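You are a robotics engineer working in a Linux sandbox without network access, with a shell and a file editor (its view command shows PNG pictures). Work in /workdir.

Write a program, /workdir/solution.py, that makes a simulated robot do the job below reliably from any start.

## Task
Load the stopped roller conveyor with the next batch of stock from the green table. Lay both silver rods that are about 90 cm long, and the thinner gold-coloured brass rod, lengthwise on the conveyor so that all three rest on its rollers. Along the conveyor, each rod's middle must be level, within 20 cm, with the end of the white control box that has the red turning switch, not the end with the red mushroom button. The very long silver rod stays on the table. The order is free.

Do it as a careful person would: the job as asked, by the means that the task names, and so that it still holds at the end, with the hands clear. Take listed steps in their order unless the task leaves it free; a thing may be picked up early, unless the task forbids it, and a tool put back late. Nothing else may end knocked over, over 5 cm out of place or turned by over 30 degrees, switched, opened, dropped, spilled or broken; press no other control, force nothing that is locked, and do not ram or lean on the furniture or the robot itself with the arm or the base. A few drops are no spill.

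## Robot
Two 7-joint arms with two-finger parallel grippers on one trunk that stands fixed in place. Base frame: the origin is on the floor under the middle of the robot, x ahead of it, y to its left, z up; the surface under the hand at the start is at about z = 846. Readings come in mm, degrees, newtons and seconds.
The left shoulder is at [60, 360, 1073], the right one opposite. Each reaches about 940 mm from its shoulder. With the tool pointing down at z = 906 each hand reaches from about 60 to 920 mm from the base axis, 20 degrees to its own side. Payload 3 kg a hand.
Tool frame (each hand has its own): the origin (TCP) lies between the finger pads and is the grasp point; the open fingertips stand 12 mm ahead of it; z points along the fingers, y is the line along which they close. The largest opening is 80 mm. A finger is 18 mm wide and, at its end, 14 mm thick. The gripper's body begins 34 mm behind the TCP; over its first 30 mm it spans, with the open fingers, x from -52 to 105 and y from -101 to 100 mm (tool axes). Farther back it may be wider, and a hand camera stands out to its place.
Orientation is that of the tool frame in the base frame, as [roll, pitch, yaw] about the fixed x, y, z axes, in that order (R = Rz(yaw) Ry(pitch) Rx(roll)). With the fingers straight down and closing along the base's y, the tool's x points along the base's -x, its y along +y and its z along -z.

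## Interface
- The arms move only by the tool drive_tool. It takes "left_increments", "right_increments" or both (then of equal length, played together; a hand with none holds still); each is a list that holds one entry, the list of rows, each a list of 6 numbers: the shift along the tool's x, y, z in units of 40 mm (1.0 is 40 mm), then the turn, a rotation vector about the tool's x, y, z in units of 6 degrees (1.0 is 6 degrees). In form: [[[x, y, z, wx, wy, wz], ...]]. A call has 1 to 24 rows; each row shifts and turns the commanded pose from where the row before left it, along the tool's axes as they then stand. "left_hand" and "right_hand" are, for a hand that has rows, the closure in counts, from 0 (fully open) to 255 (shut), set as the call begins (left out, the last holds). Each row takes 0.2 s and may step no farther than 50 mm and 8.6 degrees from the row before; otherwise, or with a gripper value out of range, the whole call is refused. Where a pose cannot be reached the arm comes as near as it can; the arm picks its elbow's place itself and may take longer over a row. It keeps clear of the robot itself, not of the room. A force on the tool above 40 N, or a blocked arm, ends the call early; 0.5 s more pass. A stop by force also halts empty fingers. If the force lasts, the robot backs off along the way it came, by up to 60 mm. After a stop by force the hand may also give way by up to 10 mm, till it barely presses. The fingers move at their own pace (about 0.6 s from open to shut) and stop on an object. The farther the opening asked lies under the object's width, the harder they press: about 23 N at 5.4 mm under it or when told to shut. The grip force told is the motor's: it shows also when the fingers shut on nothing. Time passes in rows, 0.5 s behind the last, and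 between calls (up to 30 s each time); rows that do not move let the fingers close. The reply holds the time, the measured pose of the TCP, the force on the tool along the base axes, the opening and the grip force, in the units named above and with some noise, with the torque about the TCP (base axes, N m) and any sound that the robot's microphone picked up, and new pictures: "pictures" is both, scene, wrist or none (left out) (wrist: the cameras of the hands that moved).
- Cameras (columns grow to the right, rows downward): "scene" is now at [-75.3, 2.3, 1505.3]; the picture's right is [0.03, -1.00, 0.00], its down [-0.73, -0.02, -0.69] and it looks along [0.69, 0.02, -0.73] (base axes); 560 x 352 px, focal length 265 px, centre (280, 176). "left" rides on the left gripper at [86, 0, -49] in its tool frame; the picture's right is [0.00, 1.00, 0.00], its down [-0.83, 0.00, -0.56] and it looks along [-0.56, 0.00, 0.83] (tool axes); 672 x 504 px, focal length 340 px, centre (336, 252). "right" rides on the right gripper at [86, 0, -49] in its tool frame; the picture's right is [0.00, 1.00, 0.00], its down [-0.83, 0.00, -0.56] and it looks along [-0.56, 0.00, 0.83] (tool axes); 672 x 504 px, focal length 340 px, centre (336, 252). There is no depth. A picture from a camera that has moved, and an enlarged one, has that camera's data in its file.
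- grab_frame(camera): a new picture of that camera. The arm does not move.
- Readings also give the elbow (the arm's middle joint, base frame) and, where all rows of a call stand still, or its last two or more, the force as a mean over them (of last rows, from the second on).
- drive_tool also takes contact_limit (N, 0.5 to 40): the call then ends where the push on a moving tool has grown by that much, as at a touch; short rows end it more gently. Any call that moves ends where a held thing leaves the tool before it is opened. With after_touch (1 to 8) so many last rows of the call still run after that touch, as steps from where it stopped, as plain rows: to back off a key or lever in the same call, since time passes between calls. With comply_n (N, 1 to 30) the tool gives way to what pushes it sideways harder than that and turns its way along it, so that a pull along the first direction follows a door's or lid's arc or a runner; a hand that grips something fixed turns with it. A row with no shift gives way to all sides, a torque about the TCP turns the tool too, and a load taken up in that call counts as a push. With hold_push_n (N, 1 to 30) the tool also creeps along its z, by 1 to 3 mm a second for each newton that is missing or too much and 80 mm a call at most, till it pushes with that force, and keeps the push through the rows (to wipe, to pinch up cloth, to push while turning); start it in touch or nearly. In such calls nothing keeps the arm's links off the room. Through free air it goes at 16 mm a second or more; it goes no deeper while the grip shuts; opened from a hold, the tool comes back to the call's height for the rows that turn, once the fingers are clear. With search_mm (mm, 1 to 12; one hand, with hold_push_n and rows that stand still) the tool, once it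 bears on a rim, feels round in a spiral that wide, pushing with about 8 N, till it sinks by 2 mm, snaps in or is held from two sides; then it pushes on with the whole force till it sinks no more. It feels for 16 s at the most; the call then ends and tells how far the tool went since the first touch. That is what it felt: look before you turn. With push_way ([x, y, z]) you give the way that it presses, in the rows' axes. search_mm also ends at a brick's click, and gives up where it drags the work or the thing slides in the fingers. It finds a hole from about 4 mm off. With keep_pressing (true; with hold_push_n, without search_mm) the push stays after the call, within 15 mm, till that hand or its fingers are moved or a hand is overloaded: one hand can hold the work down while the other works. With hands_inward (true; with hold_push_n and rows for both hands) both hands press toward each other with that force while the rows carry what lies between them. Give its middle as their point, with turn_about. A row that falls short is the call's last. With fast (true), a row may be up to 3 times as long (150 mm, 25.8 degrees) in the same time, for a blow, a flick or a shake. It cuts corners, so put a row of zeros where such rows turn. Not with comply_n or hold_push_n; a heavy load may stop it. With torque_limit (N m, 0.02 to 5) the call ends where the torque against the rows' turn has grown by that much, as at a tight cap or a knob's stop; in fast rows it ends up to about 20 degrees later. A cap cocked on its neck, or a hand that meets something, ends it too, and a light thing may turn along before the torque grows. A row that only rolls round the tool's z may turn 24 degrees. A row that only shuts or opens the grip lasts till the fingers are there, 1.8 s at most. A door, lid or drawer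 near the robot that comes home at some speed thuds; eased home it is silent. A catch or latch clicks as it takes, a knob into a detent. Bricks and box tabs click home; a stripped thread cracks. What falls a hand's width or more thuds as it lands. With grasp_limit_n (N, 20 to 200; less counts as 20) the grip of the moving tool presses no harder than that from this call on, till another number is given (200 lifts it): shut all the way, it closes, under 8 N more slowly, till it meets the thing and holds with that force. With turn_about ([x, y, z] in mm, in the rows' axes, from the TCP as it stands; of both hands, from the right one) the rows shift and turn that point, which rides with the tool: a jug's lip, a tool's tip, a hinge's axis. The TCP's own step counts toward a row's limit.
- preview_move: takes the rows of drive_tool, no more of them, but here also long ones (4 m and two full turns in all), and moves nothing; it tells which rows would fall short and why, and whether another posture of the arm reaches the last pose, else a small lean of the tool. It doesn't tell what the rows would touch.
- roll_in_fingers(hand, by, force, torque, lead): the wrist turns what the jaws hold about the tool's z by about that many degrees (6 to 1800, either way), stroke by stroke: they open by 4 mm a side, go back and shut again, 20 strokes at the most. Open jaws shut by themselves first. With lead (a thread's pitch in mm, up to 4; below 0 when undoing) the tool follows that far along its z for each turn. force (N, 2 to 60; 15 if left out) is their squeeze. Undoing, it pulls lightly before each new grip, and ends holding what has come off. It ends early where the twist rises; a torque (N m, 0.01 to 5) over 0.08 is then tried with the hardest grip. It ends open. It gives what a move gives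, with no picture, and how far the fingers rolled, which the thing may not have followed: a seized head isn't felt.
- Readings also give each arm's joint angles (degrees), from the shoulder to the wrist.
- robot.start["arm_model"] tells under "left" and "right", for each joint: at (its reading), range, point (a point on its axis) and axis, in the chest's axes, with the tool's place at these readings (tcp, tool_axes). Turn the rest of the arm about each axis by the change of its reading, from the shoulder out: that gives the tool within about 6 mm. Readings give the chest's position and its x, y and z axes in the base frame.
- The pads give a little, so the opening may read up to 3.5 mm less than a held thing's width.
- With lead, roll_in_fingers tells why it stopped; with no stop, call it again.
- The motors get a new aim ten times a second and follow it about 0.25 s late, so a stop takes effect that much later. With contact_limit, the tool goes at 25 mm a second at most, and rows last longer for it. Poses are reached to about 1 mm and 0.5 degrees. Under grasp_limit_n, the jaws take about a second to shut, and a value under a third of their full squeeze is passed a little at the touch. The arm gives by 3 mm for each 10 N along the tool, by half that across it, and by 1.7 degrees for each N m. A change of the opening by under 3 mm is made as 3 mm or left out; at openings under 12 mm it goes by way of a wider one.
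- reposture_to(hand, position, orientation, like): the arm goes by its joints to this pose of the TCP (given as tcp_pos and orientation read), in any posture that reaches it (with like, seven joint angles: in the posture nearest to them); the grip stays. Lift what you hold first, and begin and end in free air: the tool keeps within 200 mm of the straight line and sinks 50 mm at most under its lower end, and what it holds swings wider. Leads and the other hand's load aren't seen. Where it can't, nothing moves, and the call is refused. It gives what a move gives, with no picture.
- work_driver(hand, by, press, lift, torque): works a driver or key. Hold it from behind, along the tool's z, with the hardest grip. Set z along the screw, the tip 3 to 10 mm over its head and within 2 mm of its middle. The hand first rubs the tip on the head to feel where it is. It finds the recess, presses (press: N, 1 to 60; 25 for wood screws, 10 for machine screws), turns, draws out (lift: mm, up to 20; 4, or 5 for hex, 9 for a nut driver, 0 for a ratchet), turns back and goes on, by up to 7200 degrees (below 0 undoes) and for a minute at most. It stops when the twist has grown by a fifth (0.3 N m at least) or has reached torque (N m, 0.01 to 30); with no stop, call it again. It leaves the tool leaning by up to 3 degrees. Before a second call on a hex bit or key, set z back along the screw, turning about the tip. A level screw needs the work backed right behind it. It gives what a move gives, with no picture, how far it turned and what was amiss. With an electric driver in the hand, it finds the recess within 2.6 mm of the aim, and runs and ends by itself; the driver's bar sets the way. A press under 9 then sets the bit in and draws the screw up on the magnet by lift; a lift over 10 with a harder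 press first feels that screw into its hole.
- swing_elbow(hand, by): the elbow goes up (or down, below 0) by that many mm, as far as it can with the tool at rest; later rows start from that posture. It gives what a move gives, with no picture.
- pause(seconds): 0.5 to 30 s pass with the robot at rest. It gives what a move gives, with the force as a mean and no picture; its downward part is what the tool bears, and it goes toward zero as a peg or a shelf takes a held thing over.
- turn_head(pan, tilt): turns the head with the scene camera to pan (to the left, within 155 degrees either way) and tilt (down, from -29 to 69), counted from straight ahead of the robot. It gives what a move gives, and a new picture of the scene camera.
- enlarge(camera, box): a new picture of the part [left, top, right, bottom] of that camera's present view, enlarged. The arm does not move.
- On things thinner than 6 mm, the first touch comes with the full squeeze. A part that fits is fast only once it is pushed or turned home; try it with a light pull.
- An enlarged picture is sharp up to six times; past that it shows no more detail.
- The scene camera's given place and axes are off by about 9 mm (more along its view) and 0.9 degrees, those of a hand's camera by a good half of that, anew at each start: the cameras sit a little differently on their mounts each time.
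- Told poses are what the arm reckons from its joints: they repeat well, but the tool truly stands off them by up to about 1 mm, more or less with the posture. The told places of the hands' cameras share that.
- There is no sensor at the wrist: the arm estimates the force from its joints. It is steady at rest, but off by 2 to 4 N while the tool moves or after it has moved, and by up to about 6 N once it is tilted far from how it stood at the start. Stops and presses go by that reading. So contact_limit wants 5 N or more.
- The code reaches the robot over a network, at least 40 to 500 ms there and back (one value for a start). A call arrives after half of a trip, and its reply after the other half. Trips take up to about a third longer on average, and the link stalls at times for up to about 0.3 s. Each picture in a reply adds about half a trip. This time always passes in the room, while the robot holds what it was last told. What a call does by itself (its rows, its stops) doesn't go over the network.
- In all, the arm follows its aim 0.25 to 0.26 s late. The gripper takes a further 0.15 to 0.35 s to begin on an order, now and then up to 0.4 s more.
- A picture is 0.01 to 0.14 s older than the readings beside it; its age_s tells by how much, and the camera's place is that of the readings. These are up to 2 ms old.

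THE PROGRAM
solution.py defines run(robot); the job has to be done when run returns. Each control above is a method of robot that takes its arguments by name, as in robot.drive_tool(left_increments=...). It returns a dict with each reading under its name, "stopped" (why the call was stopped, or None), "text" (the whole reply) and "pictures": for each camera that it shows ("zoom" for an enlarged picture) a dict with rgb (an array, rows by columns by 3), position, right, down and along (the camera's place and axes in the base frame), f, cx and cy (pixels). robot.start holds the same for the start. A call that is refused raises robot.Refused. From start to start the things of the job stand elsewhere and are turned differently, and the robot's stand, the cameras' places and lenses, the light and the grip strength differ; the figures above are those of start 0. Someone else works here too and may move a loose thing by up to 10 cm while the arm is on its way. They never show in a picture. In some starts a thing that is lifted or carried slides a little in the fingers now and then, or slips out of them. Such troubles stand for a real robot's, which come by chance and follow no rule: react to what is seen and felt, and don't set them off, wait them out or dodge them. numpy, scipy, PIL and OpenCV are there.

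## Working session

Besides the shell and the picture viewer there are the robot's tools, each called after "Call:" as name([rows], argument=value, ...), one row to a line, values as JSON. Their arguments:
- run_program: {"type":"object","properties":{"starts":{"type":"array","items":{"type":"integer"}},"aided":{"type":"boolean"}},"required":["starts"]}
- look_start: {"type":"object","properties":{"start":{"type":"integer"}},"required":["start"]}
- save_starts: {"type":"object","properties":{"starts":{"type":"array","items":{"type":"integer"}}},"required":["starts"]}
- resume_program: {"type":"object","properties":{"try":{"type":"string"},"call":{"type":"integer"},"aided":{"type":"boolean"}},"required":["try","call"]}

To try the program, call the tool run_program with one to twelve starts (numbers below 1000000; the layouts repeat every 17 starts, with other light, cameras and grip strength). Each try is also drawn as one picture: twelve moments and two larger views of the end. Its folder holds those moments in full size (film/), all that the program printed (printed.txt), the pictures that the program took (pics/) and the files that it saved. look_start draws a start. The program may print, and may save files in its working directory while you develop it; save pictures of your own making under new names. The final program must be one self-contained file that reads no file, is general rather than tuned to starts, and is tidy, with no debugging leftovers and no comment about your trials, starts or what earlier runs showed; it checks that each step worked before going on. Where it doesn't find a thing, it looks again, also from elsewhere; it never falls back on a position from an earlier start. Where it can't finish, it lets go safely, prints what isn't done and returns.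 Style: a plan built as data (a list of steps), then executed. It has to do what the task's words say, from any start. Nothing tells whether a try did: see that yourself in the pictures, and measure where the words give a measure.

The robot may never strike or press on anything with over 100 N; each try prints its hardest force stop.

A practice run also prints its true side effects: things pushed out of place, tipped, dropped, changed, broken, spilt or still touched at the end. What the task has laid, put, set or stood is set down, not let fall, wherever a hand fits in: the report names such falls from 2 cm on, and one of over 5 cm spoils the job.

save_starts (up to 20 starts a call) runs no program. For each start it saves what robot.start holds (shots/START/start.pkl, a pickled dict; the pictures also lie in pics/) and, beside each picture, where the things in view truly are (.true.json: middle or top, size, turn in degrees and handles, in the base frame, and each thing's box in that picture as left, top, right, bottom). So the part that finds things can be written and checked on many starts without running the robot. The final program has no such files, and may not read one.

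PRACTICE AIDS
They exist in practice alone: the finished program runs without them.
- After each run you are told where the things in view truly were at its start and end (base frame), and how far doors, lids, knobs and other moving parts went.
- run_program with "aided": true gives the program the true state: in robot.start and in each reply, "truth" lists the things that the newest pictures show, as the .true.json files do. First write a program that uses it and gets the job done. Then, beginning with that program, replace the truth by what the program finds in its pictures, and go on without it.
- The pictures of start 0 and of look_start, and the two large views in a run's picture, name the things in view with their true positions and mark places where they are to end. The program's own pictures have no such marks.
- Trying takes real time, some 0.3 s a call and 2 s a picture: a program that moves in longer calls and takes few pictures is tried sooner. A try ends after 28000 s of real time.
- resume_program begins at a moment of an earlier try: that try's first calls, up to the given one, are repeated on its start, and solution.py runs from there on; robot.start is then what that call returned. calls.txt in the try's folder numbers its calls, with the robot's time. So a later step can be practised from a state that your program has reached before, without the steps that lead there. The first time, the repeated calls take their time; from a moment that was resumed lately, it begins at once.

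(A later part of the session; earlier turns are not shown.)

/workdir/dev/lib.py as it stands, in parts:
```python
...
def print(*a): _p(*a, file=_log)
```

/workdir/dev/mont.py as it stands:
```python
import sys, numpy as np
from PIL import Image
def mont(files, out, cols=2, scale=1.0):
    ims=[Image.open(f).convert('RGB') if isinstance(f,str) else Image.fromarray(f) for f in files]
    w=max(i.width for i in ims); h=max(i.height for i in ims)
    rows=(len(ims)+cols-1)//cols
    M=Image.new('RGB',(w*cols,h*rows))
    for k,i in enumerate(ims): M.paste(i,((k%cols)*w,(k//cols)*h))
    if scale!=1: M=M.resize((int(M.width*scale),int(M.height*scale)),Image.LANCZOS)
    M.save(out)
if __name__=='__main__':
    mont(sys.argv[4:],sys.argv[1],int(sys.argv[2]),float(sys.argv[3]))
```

View /workdir/pics/a.png

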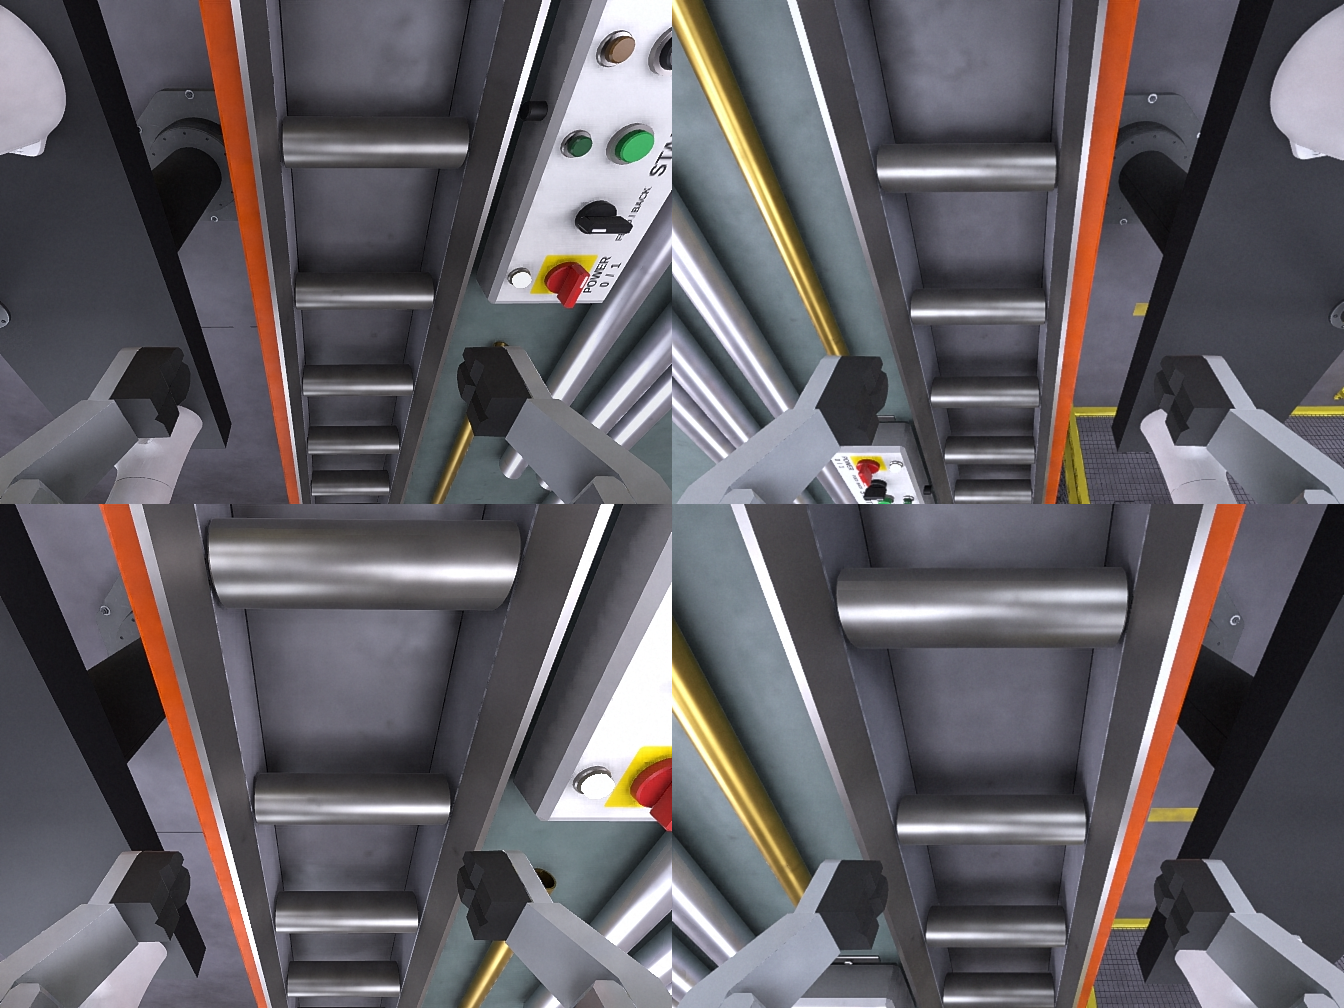

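View /workdir/pics/b.png

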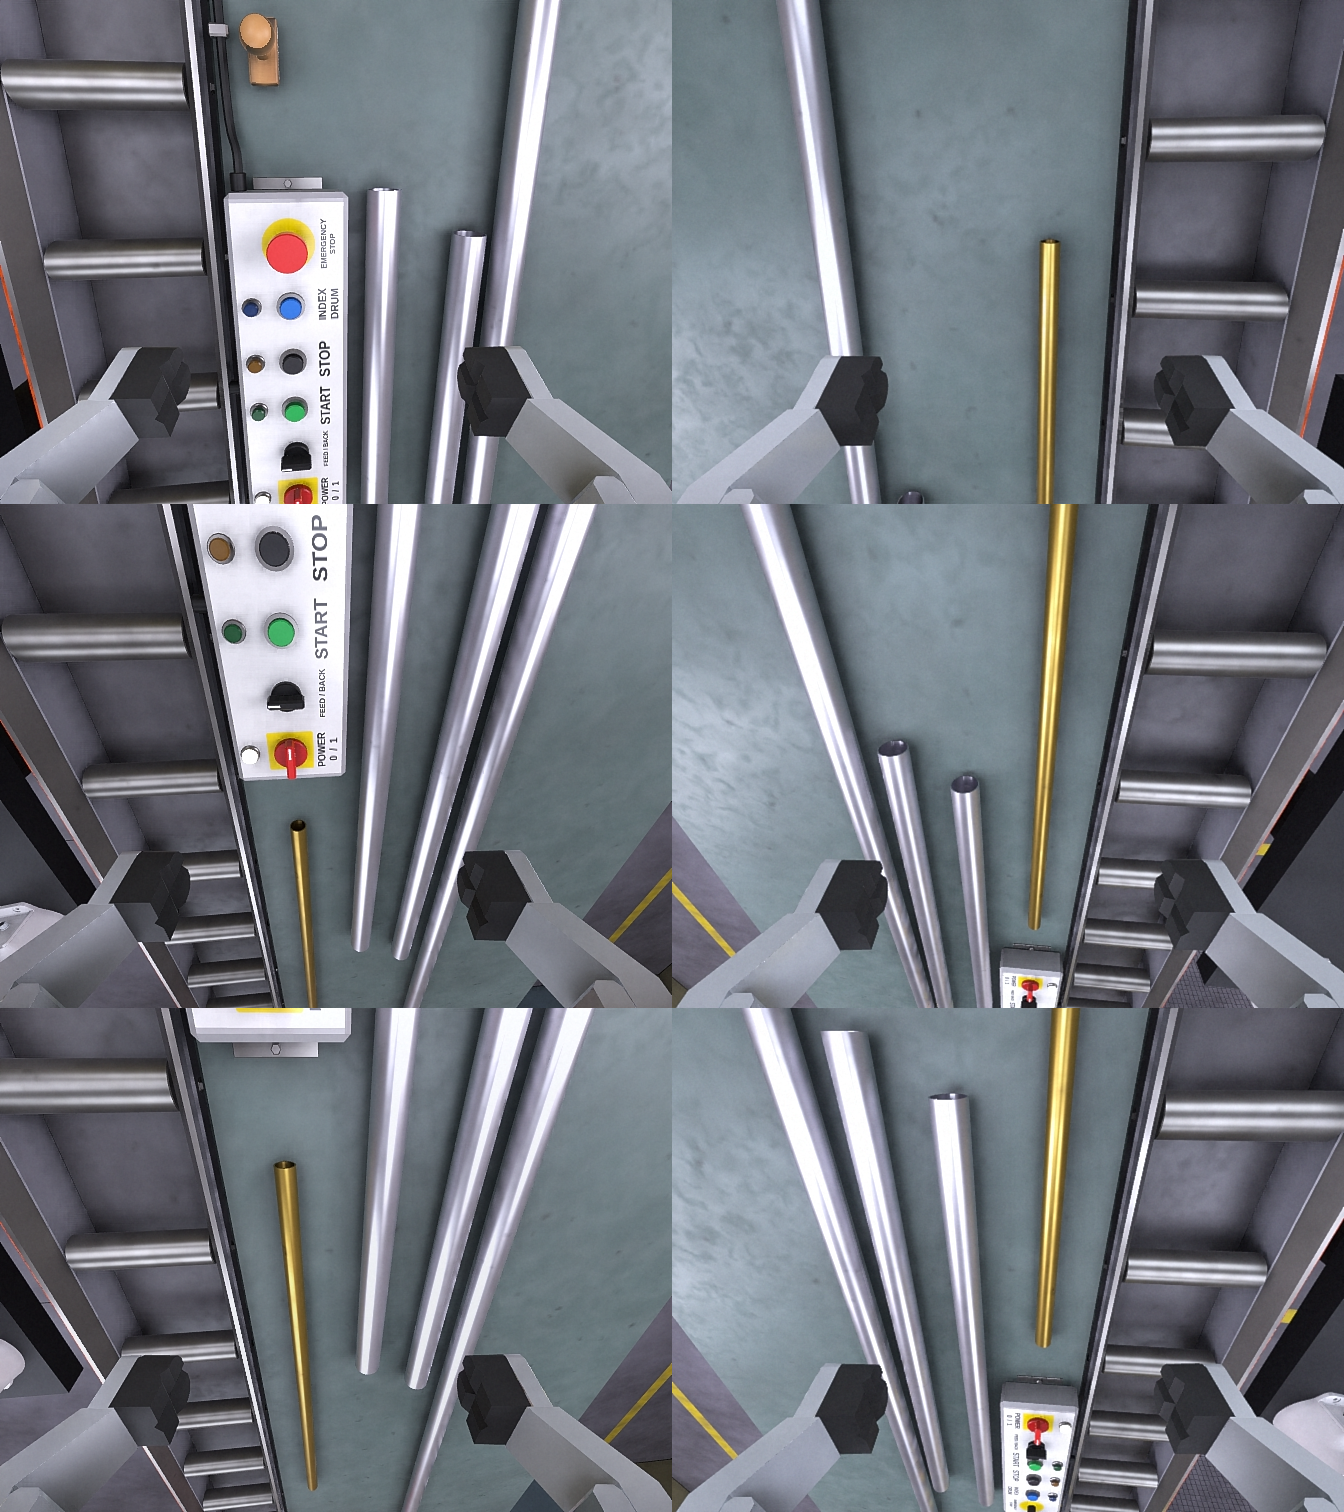

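```bash
cd /workdir && python3 - <<'E'
import pickle,sys,numpy as np,cv2
sys.path.insert(0,'dev')
from mont import mont
outs=[]
for st in (13,5,8,16,11,29):
    S=pickle.load(open(f'runs/010_start{st}/shots.pkl','rb'))
    im=S[9][1]['rgb']; print(st,S[9][1]['f'],S[8][1]['f'],im[200:240,310:330].reshape(-1,3).mean(0))
    f=cv2.GaussianBlur(im.astype('f4'),(0,0),1.0)+8
    L=np.log(f)
    g=L[...,1]-0.65*L[...,0]-0.35*L[...,2]
    gi=np.clip(128+g*800,0,255).astype('u1')
    outs+= [im,np.dstack([gi]*3)]
mont(outs,'pics/a.png',4,.55)
E
```

```text
13 340.1 340.1 [ 93.23375 104.42875 111.38875]
5 340.1 340.1 [99.2325  95.46    87.31625]
8 340.1 340.1 [83.92375 84.34375 75.2025 ]
16 340.1 340.1 [101.19125 106.05125  96.4125 ]
11 340.1 340.1 [100.68875 113.6375  114.10625]
29 340.1 340.1 [ 97.45125 108.05625 102.6925 ]
```

View /workdir/pics/a.png

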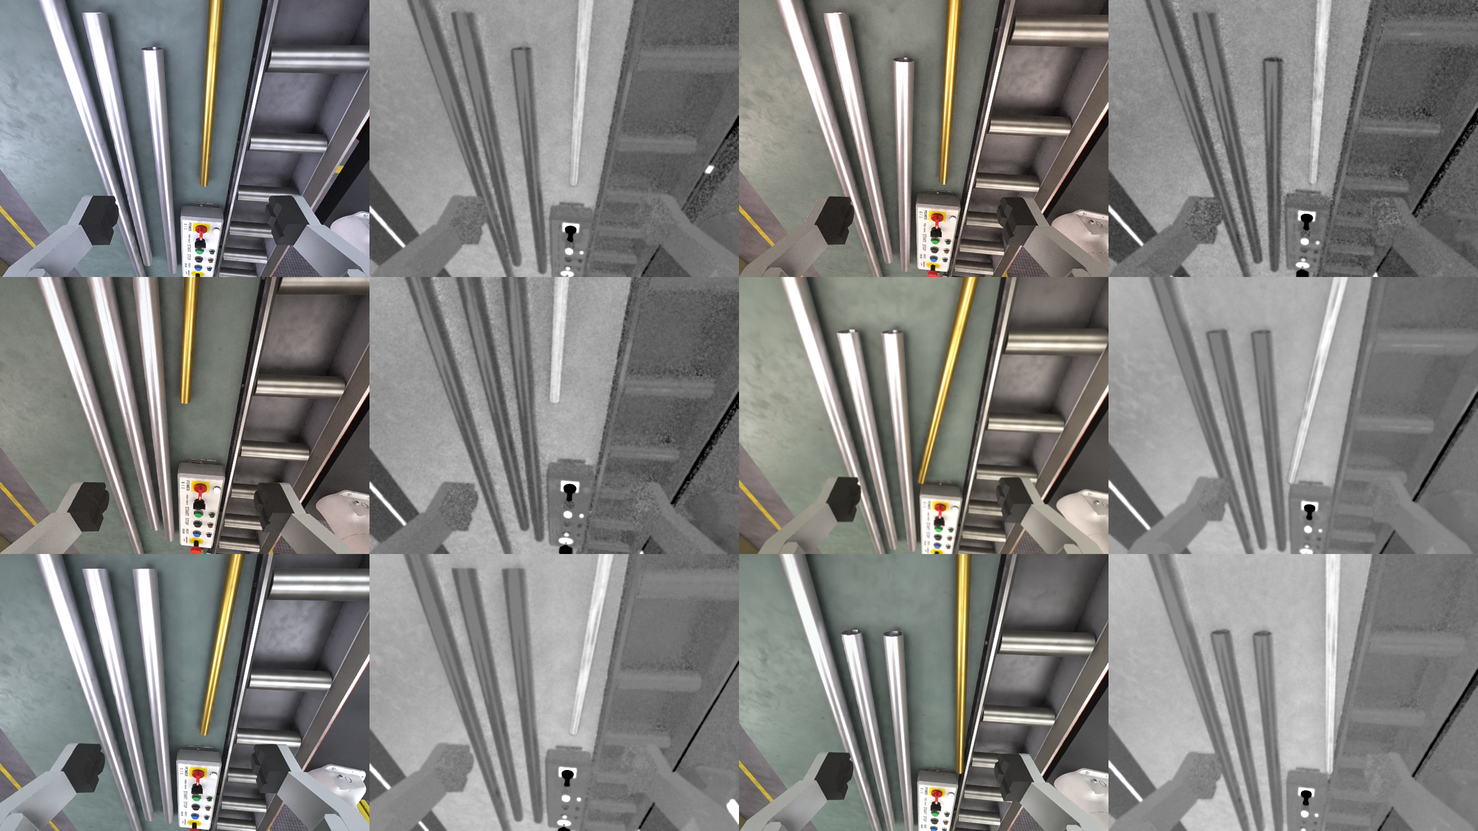

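```bash
cd /workdir && python3 - <<'E'
import pickle,sys,numpy as np,cv2,glob
sys.path.insert(0,'dev')
from mont import mont
outs=[]
for f in ['runs/008_start1','runs/008_start3','runs/008_start9','runs/006_start13']:
    S=pickle.load(open(f+'/shots.pkl','rb'))
    W=[s for s in S if s[0]!='scene']
    print(f,len(W),[(s[0],np.round(s[2][s[0]+'_tcp_pos'])) for s in W][:6])
    for s in (W[1],W[-1]):
        im=s[1]['rgb']
        L=np.log(cv2.GaussianBlur(im.astype('f4'),(0,0),1.0)+8)
        g=L[...,1]-0.65*L[...,0]-0.35*L[...,2]
        gi=np.clip(128+g*800,0,255).astype('u1')
        outs+= [im,np.dstack([gi]*3)]
mont(outs,'pics/a.png',4,.55)
E
```

```text
runs/008_start1 5 [('right', array([ 632., -304.,  915.])), ('left', array([731., 104., 921.])), ('right', array([ 730., -240.,  922.])), ('left', array([815., 360., 923.])), ('right', array([ 814., -240.,  922.]))]
runs/008_start3 5 [('right', array([ 612., -537.,  915.])), ('left', array([730.,  55., 923.])), ('right', array([ 731., -290.,  922.])), ('left', array([815., 310., 923.])), ('right', array([ 815., -290.,  922.]))]
runs/008_start9 5 [('right', array([ 653., -390.,  915.])), ('left', array([749., 105., 922.])), ('right', array([ 744., -222.,  923.])), ('left', array([815., 359., 922.])), ('right', array([ 815., -240.,  923.]))]
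runs/006_start13 5 [('right', array([ 672., -365.,  915.])), ('left', array([780., 359., 922.])), ('right', array([ 780., -200.,  921.])), ('left', array([884., 359., 923.])), ('right', array([ 873., -255.,  922.]))]
```

View /workdir/pics/a.png

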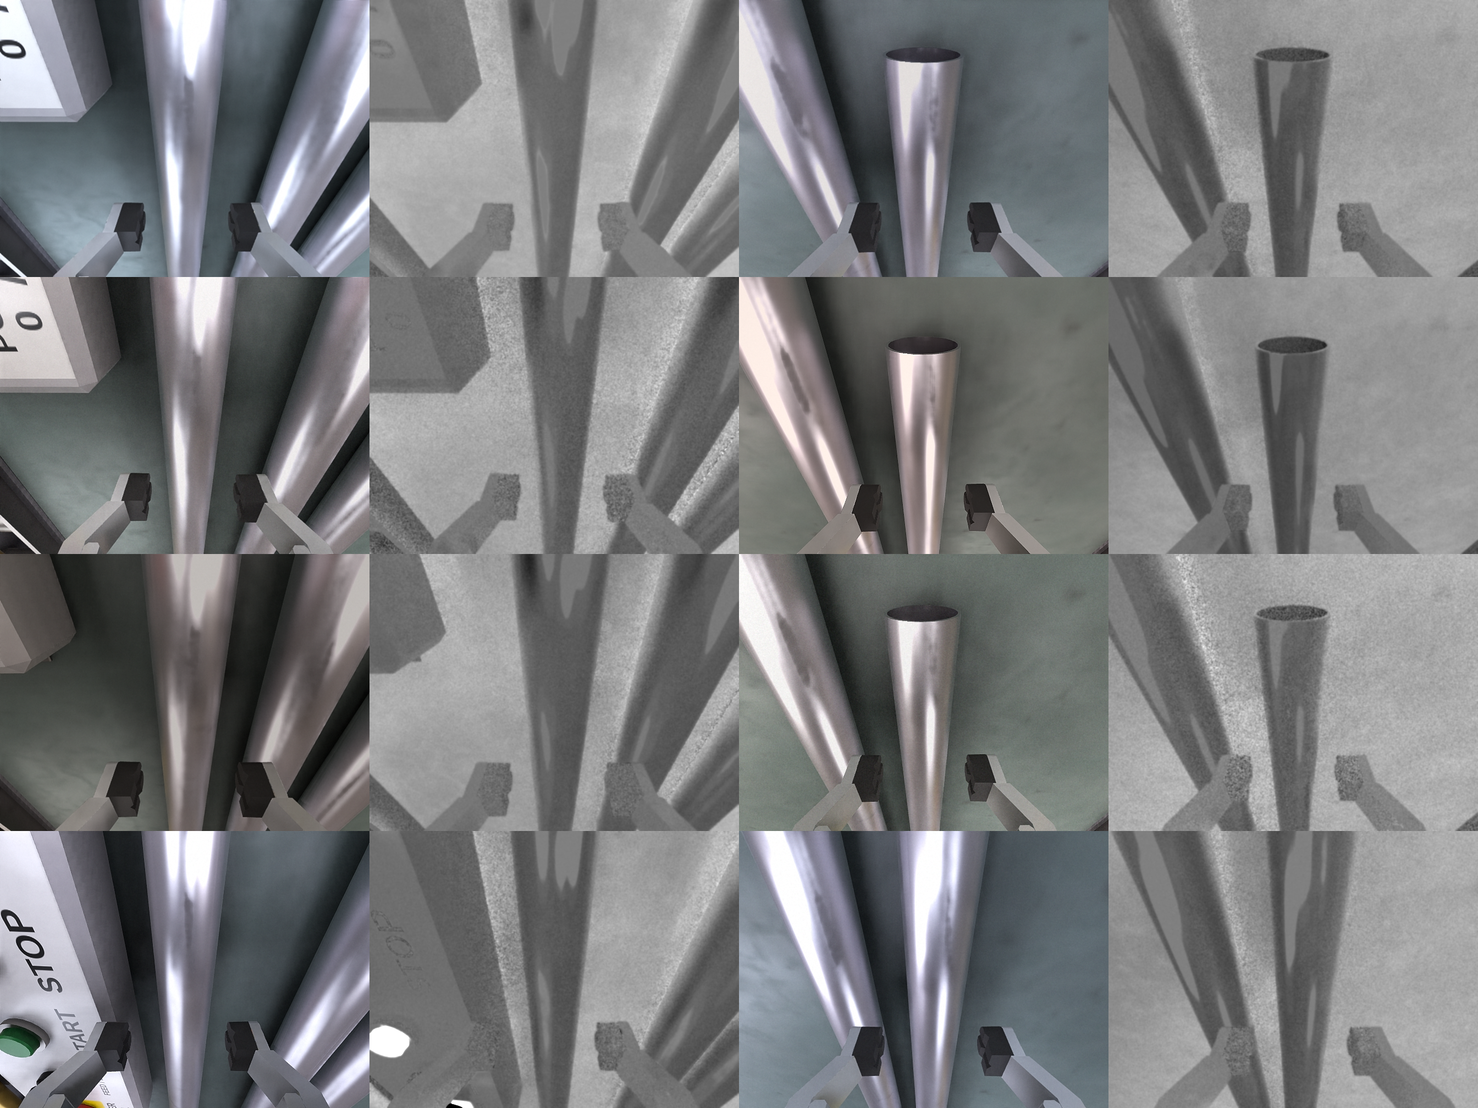

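```bash
mkdir -p /workdir/src && cd /workdir && cat > src/a_head.py <<'E'
"""Loads the roller conveyor with the two short silver rods and the brass rod.

The hand cameras survey the station, a list of steps is planned for one rod at
a time, and the steps are executed and checked. The station is surveyed anew
after every rod and after every failed step. Lengths are mm, angles degrees.
"""
import itertools
from dataclasses import dataclass, replace

import cv2
import numpy as np
from scipy.spatial.transform import Rotation

HANDS = ("left", "right")
UP = np.array([0.0, 0.0, 1.0])

# The station's build. "Across" counts from the conveyor's centre line toward the table.
WORK_Z = 850.0                    # table top and roller tops
ROLLER_HALF = 88.0
RAIL_FOOT, RAIL_CREST, RAIL_OUTER, RAIL_Z = 92.0, 107.0, 113.0, 876.0
BEAM_EDGE, BEAM_Z = -145.0, 845.0  # outer edge of the orange beam
BOX_Z, BOX_HALF, BOX_MARGIN = 900.0, 70.0, 52.0  # margin: end control to box end
KNOB_Z, MUSHROOM_Z = 926.0, 940.0
RADIUS = {"brass": 12.5, "silver": 20.0, "long": 20.0}
LENGTH = {"brass": 800.0, "silver": 900.0}

# The gripper's build: a finger's thickness along the tool's z.
FINGER = ((12.0, 14.5), (-7.0, 14.5), (-23.0, 26.0), (-34.0, 26.0))
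FULL_OPENING = 80.2


class Trouble(Exception):
    """A step did not work out."""


@dataclass(frozen=True)
class Line:
    """A level line that runs roughly along the base's y."""
    centre: np.ndarray
    yaw: float

    @property
    def along(self):
        a = np.radians(self.yaw)
        return np.array([-np.sin(a), np.cos(a), 0.0])

    @property
    def across(self):
        return np.cross(self.along, UP)

    def point(self, along, across=0.0, up=0.0):
        along, across, up = (np.asarray(v, float)[..., None] for v in (along, across, up))
        return self.centre + along * self.along + across * self.across + up * UP

    def grid(self, along, across, up=0.0):
        return self.point(along[:, None], across[None, :], up)

    def coordinates(self, points):
        """Along, across and up of points, from the line's centre."""
        d = np.asarray(points) - self.centre
        return d @ self.along, d @ self.across, d @ UP


@dataclass(frozen=True)
class Rod(Line):
    kind: str
    length: float

    @property
    def radius(self):
        return RADIUS[self.kind]

    @property
    def ends(self):
        return self.point([-self.length / 2, self.length / 2])


@dataclass(frozen=True)
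class Station:
    conveyor: Line
    switch: np.ndarray
    mushroom: np.ndarray
    rods: tuple

    @property
    def goal(self):
        """Where along the conveyor the box's end with the turning switch lies."""
        switch, mushroom = self.conveyor.coordinates([self.switch, self.mushroom])[0]
        return switch + np.sign(switch - mushroom) * BOX_MARGIN


E
cat > src/b_see.py <<'E'
# ---------------------------------------------------------------- seeing

class View:
    """A hand camera's picture, with the fingers masked and colour layers made."""

    def __init__(self, picture, tcp, tool, opening):
        self.rgb = picture["rgb"]
        self.eye = np.array(picture["position"], float)
        self.axes = np.array([picture[k] for k in ("right", "down", "along")], float)
        self.f, self.middle = picture["f"], np.array([picture["cx"], picture["cy"]])
        self.tcp, self.tool = tcp, tool
        logs = np.log(cv2.GaussianBlur(self.rgb.astype(np.float32), (0, 0), 0.8) + 8)
        red, green, blue = cv2.split(logs)
        self.light = (red + green) / 2
        self.green = green - 0.65 * red - 0.35 * blue
        self.yellow = np.minimum(red, green) - blue
        self.red = red - green
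        self.free = np.ones(self.light.shape, np.float32)
        for side in (-1, 1):
            outline = [(x, side * (opening / 2 + y), z) for x in (-14, 14)
                       for z, thick in FINGER for y in (-4, thick + 4)]
            pixels = self.project(tcp + (np.array(outline) + [0, 0, 4]) @ tool.T)[0]
            cv2.fillConvexPoly(self.free, cv2.convexHull(pixels.astype(np.int32)), 0)
        self.free[int(0.9 * len(self.free)):] = 0

    def project(self, points):
        d = (points - self.eye) @ self.axes.T
        depth = d[..., 2]
        return self.middle + self.f * d[..., :2] / np.maximum(depth, 1)[..., None], depth

    def sample(self, grid, *layers):
        """Which points of the grid are in view, and the layers' values there."""
        pixels, depth = self.project(grid)
        pixels = np.clip(pixels - 0.5, -9, 9999).astype(np.float32)
        seen = (cv2.remap(self.free, pixels, None, cv2.INTER_LINEAR) > 0.99) & (depth > 1)
        return [seen] + [cv2.remap(layer, pixels, None, cv2.INTER_LINEAR) for layer in layers]

    def nearness(self, grid):
        return (300 / np.linalg.norm(grid - self.eye, axis=-1)) ** 4


def camera_offset(views):
    """How far a camera sits off its told place along the tool's y, by the fingers' symmetry."""
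    edges = np.median([np.hypot(cv2.Sobel(v.light, cv2.CV_32F, 1, 0), cv2.Sobel(v.light, cv2.CV_32F, 0, 1))
                       for v in views], axis=0)
    view = views[0]
    (_, row), depth = view.project(view.tcp + 3 * view.tool[:, 2])
    band = cv2.GaussianBlur(np.minimum(edges, 1.5), (0, 0), 1.5)[int(row) - 45:int(row) + 45]
    band = band - band.mean()
    shifts = np.arange(-60, 61)
    match = [np.sum(band * np.roll(band[:, ::-1], s, axis=1)) for s in shifts]
    axis = (band.shape[1] + shifts[np.argmax(match)]) / 2
    return (view.middle[0] - axis) * depth / view.f


def fit_line(along, across):
    """A robust fit of across = offset + slope * along."""
    keep = np.abs(across - np.median(across)) < 40
    for limit in (12, 6, 4):
        slope, offset = np.polyfit(along[keep], across[keep], 1)
        keep = np.abs(across - offset - slope * along) < limit
        if keep.sum() < 20:
            return None
    return offset, slope


def find_conveyor(views):
    """The conveyor's centre line, from the outer edge of its orange beam."""
    floor_plan = Line(np.array([0.0, 0.0, BEAM_Z]), 0.0)
    ys, xs = np.arange(-700.0, 700, 5), np.arange(50.0, 700, 0.5)
    grid = floor_plan.grid(ys, xs)
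    edge = []
    for view in views:
        seen, red, yellow = view.sample(grid, view.red, view.yellow)
        orange = seen & (red > 0.4) & (yellow > 0.25) & (np.abs(grid[..., 1] - view.tcp[1]) < 130)
        for row in np.flatnonzero(orange.sum(axis=1) > 10):
            first = np.argmax(orange[row])
            if first > 10 and seen[row, first - 10]:
                edge.append((ys[row], xs[first]))
    fit = fit_line(*np.transpose(edge)) if len(edge) > 40 else None
    if fit is None:
        return None
    beam = Line(np.array([fit[0], 0.0, WORK_Z]), -np.degrees(np.arctan(fit[1])))
    return Line(beam.point(0, -BEAM_EDGE), beam.yaw)


def find_plates(view, conveyor):
    """The yellow plates with a red knob on them, as (place, squareness, nearness)."""
    along, across = np.arange(-900.0, 1000), np.arange(100.0, 420)
    grid = conveyor.grid(along, across, BOX_Z - WORK_Z)
    seen, red, yellow = view.sample(grid, view.red, view.yellow)
    knob = seen & (red > 0.55)
    plate = seen & (yellow > 0.5) & (red < 0.35)
    both = cv2.morphologyEx((knob | plate).astype(np.uint8), cv2.MORPH_CLOSE, np.ones((5, 5), np.uint8))
    count, labels, stats, _ = cv2.connectedComponentsWithStats(both)
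    for label in range(1, count):
        left, top, width, height, _ = stats[label]
        if not (40 < width < 100 and 40 < height < 130 and left > 4 and top > 4):
            continue
        blob = labels == label
        if not seen[top - 4:top + height + 4, left - 4:left + width + 4].all():
            continue
        if (blob & knob).sum() < 400 or (blob & plate).sum() < 400:
            continue
        hull = cv2.convexHull(cv2.findNonZero((blob & plate).astype(np.uint8)))
        (column, row), (a, b), _ = cv2.minAreaRect(hull)
        place = grid[int(row), int(column)]
        yield place, cv2.contourArea(hull) / (a * b), view.nearness(place)


def find_controls(views, conveyor):
    """The turning switch, on its square plate, and the mushroom button, on its round one."""
    plates = sorted((p for view in views for p in find_plates(view, conveyor)), key=lambda p: -p[2])
    distinct = []
    for plate in plates:
        if all(np.linalg.norm(plate[0] - other[0]) > 100 for other in distinct):
            distinct.append(plate)
    if len(distinct) != 2:
        return None
    mushroom, switch = sorted(distinct, key=lambda p: p[1])
    return switch[0], mushroom[0]
E
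cat > dev/t1.py <<'E'
import pickle,sys,json,glob,numpy as np
exec(open('src/a_head.py').read()+open('src/b_see.py').read())
np.set_printoptions(precision=2,suppress=True,linewidth=200)
def mk(s):
    h,p,l,t=s
    return View(p,np.array(l[h+'_tcp_pos']),Rotation.from_euler('xyz',l[h+'_orientation'],degrees=True).as_matrix(),l[h+'_gripper_width'])
def load(st):
    S=pickle.load(open(f'runs/010_start{st}/shots.pkl','rb'))
    V=[mk(s) for s in S]
    off=[camera_offset(V[i::2]) for i in (0,1)]
    for i,v in enumerate(V): v.eye=v.eye+off[i%2]*v.tool[:,1]
    T={}
    for s in S:
        for t in s[3]: T[(t['name'],tuple(t.get('centre',t.get('top'))))]=t
    return V,off,list(T.values())
if __name__=='__main__':
  for st in (13,5,8,16,11,29):
    V,off,T=load(st)
    cx=[t for t in T if t['name']=='roller conveyor'][0]['top'][0]
    print(st,'off',np.array(off),[camera_offset(V[i:5:2]) for i in (0,1)])
    for name,vs in (('high',V[:2]),('low',V[2:4]),('L',V[2:3]),('R',V[3:4])):
        c=find_conveyor(vs); print('  ',name,c and (c.point([250,-250])[:,0]-cx,round(c.yaw,2)))
    c=find_conveyor(V[2:4])
    for i,v in enumerate(V):
        for p in find_plates(v,c): print('    plate',i,p[0]-[cx,0,0],round(p[1],2),round(p[2],2))
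    print([ (t['name'],t['centre']) for t in T if 'red' in t['name']])
E
python3 dev/t1.py
```

```text
13 off [ 3.77 -4.35] [np.float64(3.7748261758149058), np.float64(-4.349628669228743)]
   high (array([-0.6 ,  1.78]), np.float64(0.27))
   low (array([1.7 , 3.67]), np.float64(0.23))
   L (array([1.7 , 3.02]), np.float64(0.15))
   R (array([2.31, 3.67]), np.float64(0.16))
    plate 0 [187.89 203.3  900.  ] 0.81 0.28
    plate 4 [191.52 549.32 900.  ] 0.85 0.45
    plate 6 [191.89 202.32 900.  ] 0.99 0.34
    plate 9 [193.93 192.33 900.  ] 0.98 0.05
[('red power switch', [670.0, 195.0, 911.0]), ('red emergency stop', [670.0, 535.0, 927.0])]
5 off [-0.68 -1.08] [np.float64(-0.6759046694559389), np.float64(-1.0760134169347093)]
   high (array([-6.01,  0.28]), np.float64(0.72))
   low (array([-5.7 ,  2.46]), np.float64(0.94))
   L (array([-5.77, -6.83]), np.float64(-0.12))
   R (array([5.12, 2.51]), np.float64(-0.3))
    plate 4 [189.4  492.55 900.  ] 0.84 0.39
    plate 6 [189.05 146.5  900.  ] 0.98 0.25
    plate 9 [196.16 139.61 900.  ] 0.97 0.06
[('red emergency stop', [620.0, 485.0, 927.0]), ('red power switch', [620.0, 145.0, 911.0])]
8 off [-0.13  1.9 ] [np.float64(-0.13229788346507387), np.float64(1.8990229465087862)]
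   high (array([ 5.82, -0.49]), np.float64(-0.72))
   low (array([8.77, 0.01]), np.float64(-1.0))
   L (array([ 8.72, 10.93]), np.float64(0.25))
   R (array([-1.25, -0.  ]), np.float64(0.14))
    plate 4 [197.28 446.15 900.  ] 0.85 0.33
    plate 6 [198.21 100.08 900.  ] 0.98 0.19
    plate 8 [196.06  91.11 900.  ] 0.98 0.63
    plate 9 [192.25 102.18 900.  ] 0.97 0.08
[('red emergency stop', [620.0, 435.0, 927.0]), ('red power switch', [620.0, 95.0, 911.0])]
16 off [ 0.   -2.69] [np.float64(0.0), np.float64(-2.692805661798362)]
   high (array([-1.22,  0.39]), np.float64(0.18))
   low (array([-1.77,  2.92]), np.float64(0.54))
   L (array([-1.64, -3.21]), np.float64(-0.18))
   R (array([-2.66,  3.04]), np.float64(0.65))
    plate 4 [194.46 546.21 900.  ] 0.83 0.45
    plate 6 [194.72 199.2  900.  ] 0.98 0.34
    plate 9 [189.72 199.15 900.  ] 0.98 0.04
[('red power switch', [620.0, 195.0, 911.0]), ('red emergency stop', [620.0, 535.0, 927.0])]
11 off [7.85 4.09] [np.float64(7.713760310258658), np.float64(4.229609503554791)]
   high (array([-5.26, -0.08]), np.float64(0.59))
   low (array([-5.45,  0.88]), np.float64(0.73))
   L (array([-5.39, -8.71]), np.float64(-0.38))
   R (array([-1.45,  1.02]), np.float64(0.28))
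    plate 4 [191.6  486.33 900.  ] 0.83 0.37
    plate 6 [191.   138.29 900.  ] 0.98 0.23
    plate 8 [189.94 143.28 900.  ] 0.98 0.66
    plate 9 [194.94 143.34 900.  ] 0.98 0.06
[('red emergency stop', [570.0, 485.0, 927.0]), ('red power switch', [570.0, 145.0, 911.0])]
29 off [-3.37  0.  ] [np.float64(-3.367457185968306), np.float64(0.0)]
   high (array([-0.94,  0.97]), np.float64(0.22))
   low (array([-0.6 ,  3.02]), np.float64(0.41))
   L (array([-0.69,  2.03]), np.float64(0.31))
   R (array([4.71, 2.92]), np.float64(-0.21))
    plate 0 [195.4  251.46 900.  ] 0.84 0.43
    plate 4 [192.95 589.45 900.  ] 0.8 0.5
    plate 6 [193.41 249.45 900.  ] 0.99 0.44
[('red power switch', [620.0, 245.0, 911.0]), ('red emergency stop', [620.0, 585.0, 927.0])]
```

```bash
cd /workdir && cat > dev/t2.py <<'E'
import sys; sys.path.insert(0,'dev')
from t1 import *
from scipy.optimize import least_squares
sift=cv2.SIFT_create(contrastThreshold=0.015)
def feats(v):
    k,d=sift.detectAndCompute(cv2.cvtColor(v.rgb,cv2.COLOR_RGB2GRAY),(v.free>0).astype('u1'))
    return np.array([p.pt for p in k])+.5,d
def rays(v,px,q):
    n=(px-v.middle)/(v.f*(1+q[6]/100)); r2=(n**2).sum(1,keepdims=True); n=n*(1+q[7]/100*r2)
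    d=np.c_[n,np.ones(len(n))]@Rotation.from_rotvec(np.radians(q[3:6])).as_matrix().T@v.axes
    return v.eye+q[:3]@v.axes, d/np.linalg.norm(d,axis=1,keepdims=True)
for st in (13,5,8,16,11,29):
    S=pickle.load(open(f'runs/010_start{st}/shots.pkl','rb'))
    V=[mk(s) for s in S]
    for h in (0,1):
        vs=V[h::2]; F=[feats(v) for v in vs]; M=[]
        for i,j in itertools.combinations(range(5),2):
            m=cv2.BFMatcher().knnMatch(F[i][1],F[j][1],k=2)
            m=[a for a,b in m if a.distance<.8*b.distance]
            a=F[i][0][[x.queryIdx for x in m]]; b=F[j][0][[x.trainIdx for x in m]]
            if not len(m): continue
            z=np.zeros(8); e1,d1=rays(vs[i],a,z); e2,d2=rays(vs[j],b,z)
            p1=e1+d1*((850-e1[2])/d1[:,2:]); p2=e2+d2*((850-e2[2])/d2[:,2:])
            n=np.cross(d1,d2); gap=np.abs(n@(e2-e1))/np.linalg.norm(n,axis=1)
            ok=(gap<10)&(np.linalg.norm(p1-p2,axis=1)<90)
            M.append((i,j,a[ok],b[ok]))
        print(st,h,[(i,j,len(a)) for i,j,a,b in M])
E
python3 dev/t2.py
```

```text
13 0 [(0, 1, 29), (0, 2, 2), (0, 3, 6), (0, 4, 0), (1, 2, 0), (1, 3, 2), (1, 4, 0), (2, 3, 19), (2, 4, 0), (3, 4, 8)]
13 1 [(0, 1, 21), (0, 2, 0), (0, 3, 2), (0, 4, 2), (1, 2, 0), (1, 3, 1), (1, 4, 3), (2, 3, 1), (2, 4, 0), (3, 4, 6)]
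5 0 [(0, 1, 38), (0, 2, 10), (0, 3, 22), (0, 4, 3), (1, 2, 0), (1, 3, 0), (1, 4, 0), (2, 3, 29), (2, 4, 0), (3, 4, 15)]
5 1 [(0, 1, 32), (0, 2, 0), (0, 3, 4), (0, 4, 6), (1, 2, 0), (1, 3, 3), (1, 4, 5), (2, 3, 0), (2, 4, 0), (3, 4, 23)]
8 0 [(0, 1, 38), (0, 2, 8), (0, 3, 24), (0, 4, 2), (1, 2, 0), (1, 3, 3), (1, 4, 2), (2, 3, 17), (2, 4, 0), (3, 4, 24)]
8 1 [(0, 1, 32), (0, 2, 0), (0, 3, 2), (0, 4, 8), (1, 2, 0), (1, 3, 5), (1, 4, 4), (2, 3, 1), (2, 4, 0), (3, 4, 13)]
16 0 [(0, 1, 46), (0, 2, 2), (0, 3, 31), (0, 4, 0), (1, 2, 3), (1, 3, 3), (1, 4, 1), (2, 3, 18), (2, 4, 0), (3, 4, 7)]
16 1 [(0, 1, 34), (0, 2, 0), (0, 3, 5), (0, 4, 0), (1, 2, 0), (1, 3, 0), (1, 4, 1), (2, 3, 4), (2, 4, 0), (3, 4, 22)]
11 0 [(0, 1, 15), (0, 2, 7), (0, 3, 53), (0, 4, 2), (1, 2, 0), (1, 3, 2), (1, 4, 1), (2, 3, 19), (2, 4, 0), (3, 4, 19)]
11 1 [(0, 1, 14), (0, 2, 0), (0, 3, 6), (0, 4, 16), (1, 2, 0), (1, 3, 0), (1, 4, 4), (2, 3, 1), (2, 4, 0), (3, 4, 13)]
29 0 [(0, 1, 37), (0, 2, 8), (0, 3, 21), (0, 4, 1), (1, 2, 1), (1, 3, 7), (1, 4, 0), (2, 3, 26), (2, 4, 0), (3, 4, 12)]
29 1 [(0, 1, 29), (0, 2, 0), (0, 3, 2), (0, 4, 4), (1, 2, 0), (1, 3, 4), (1, 4, 4), (2, 3, 0), (2, 4, 0), (3, 4, 9)]
```

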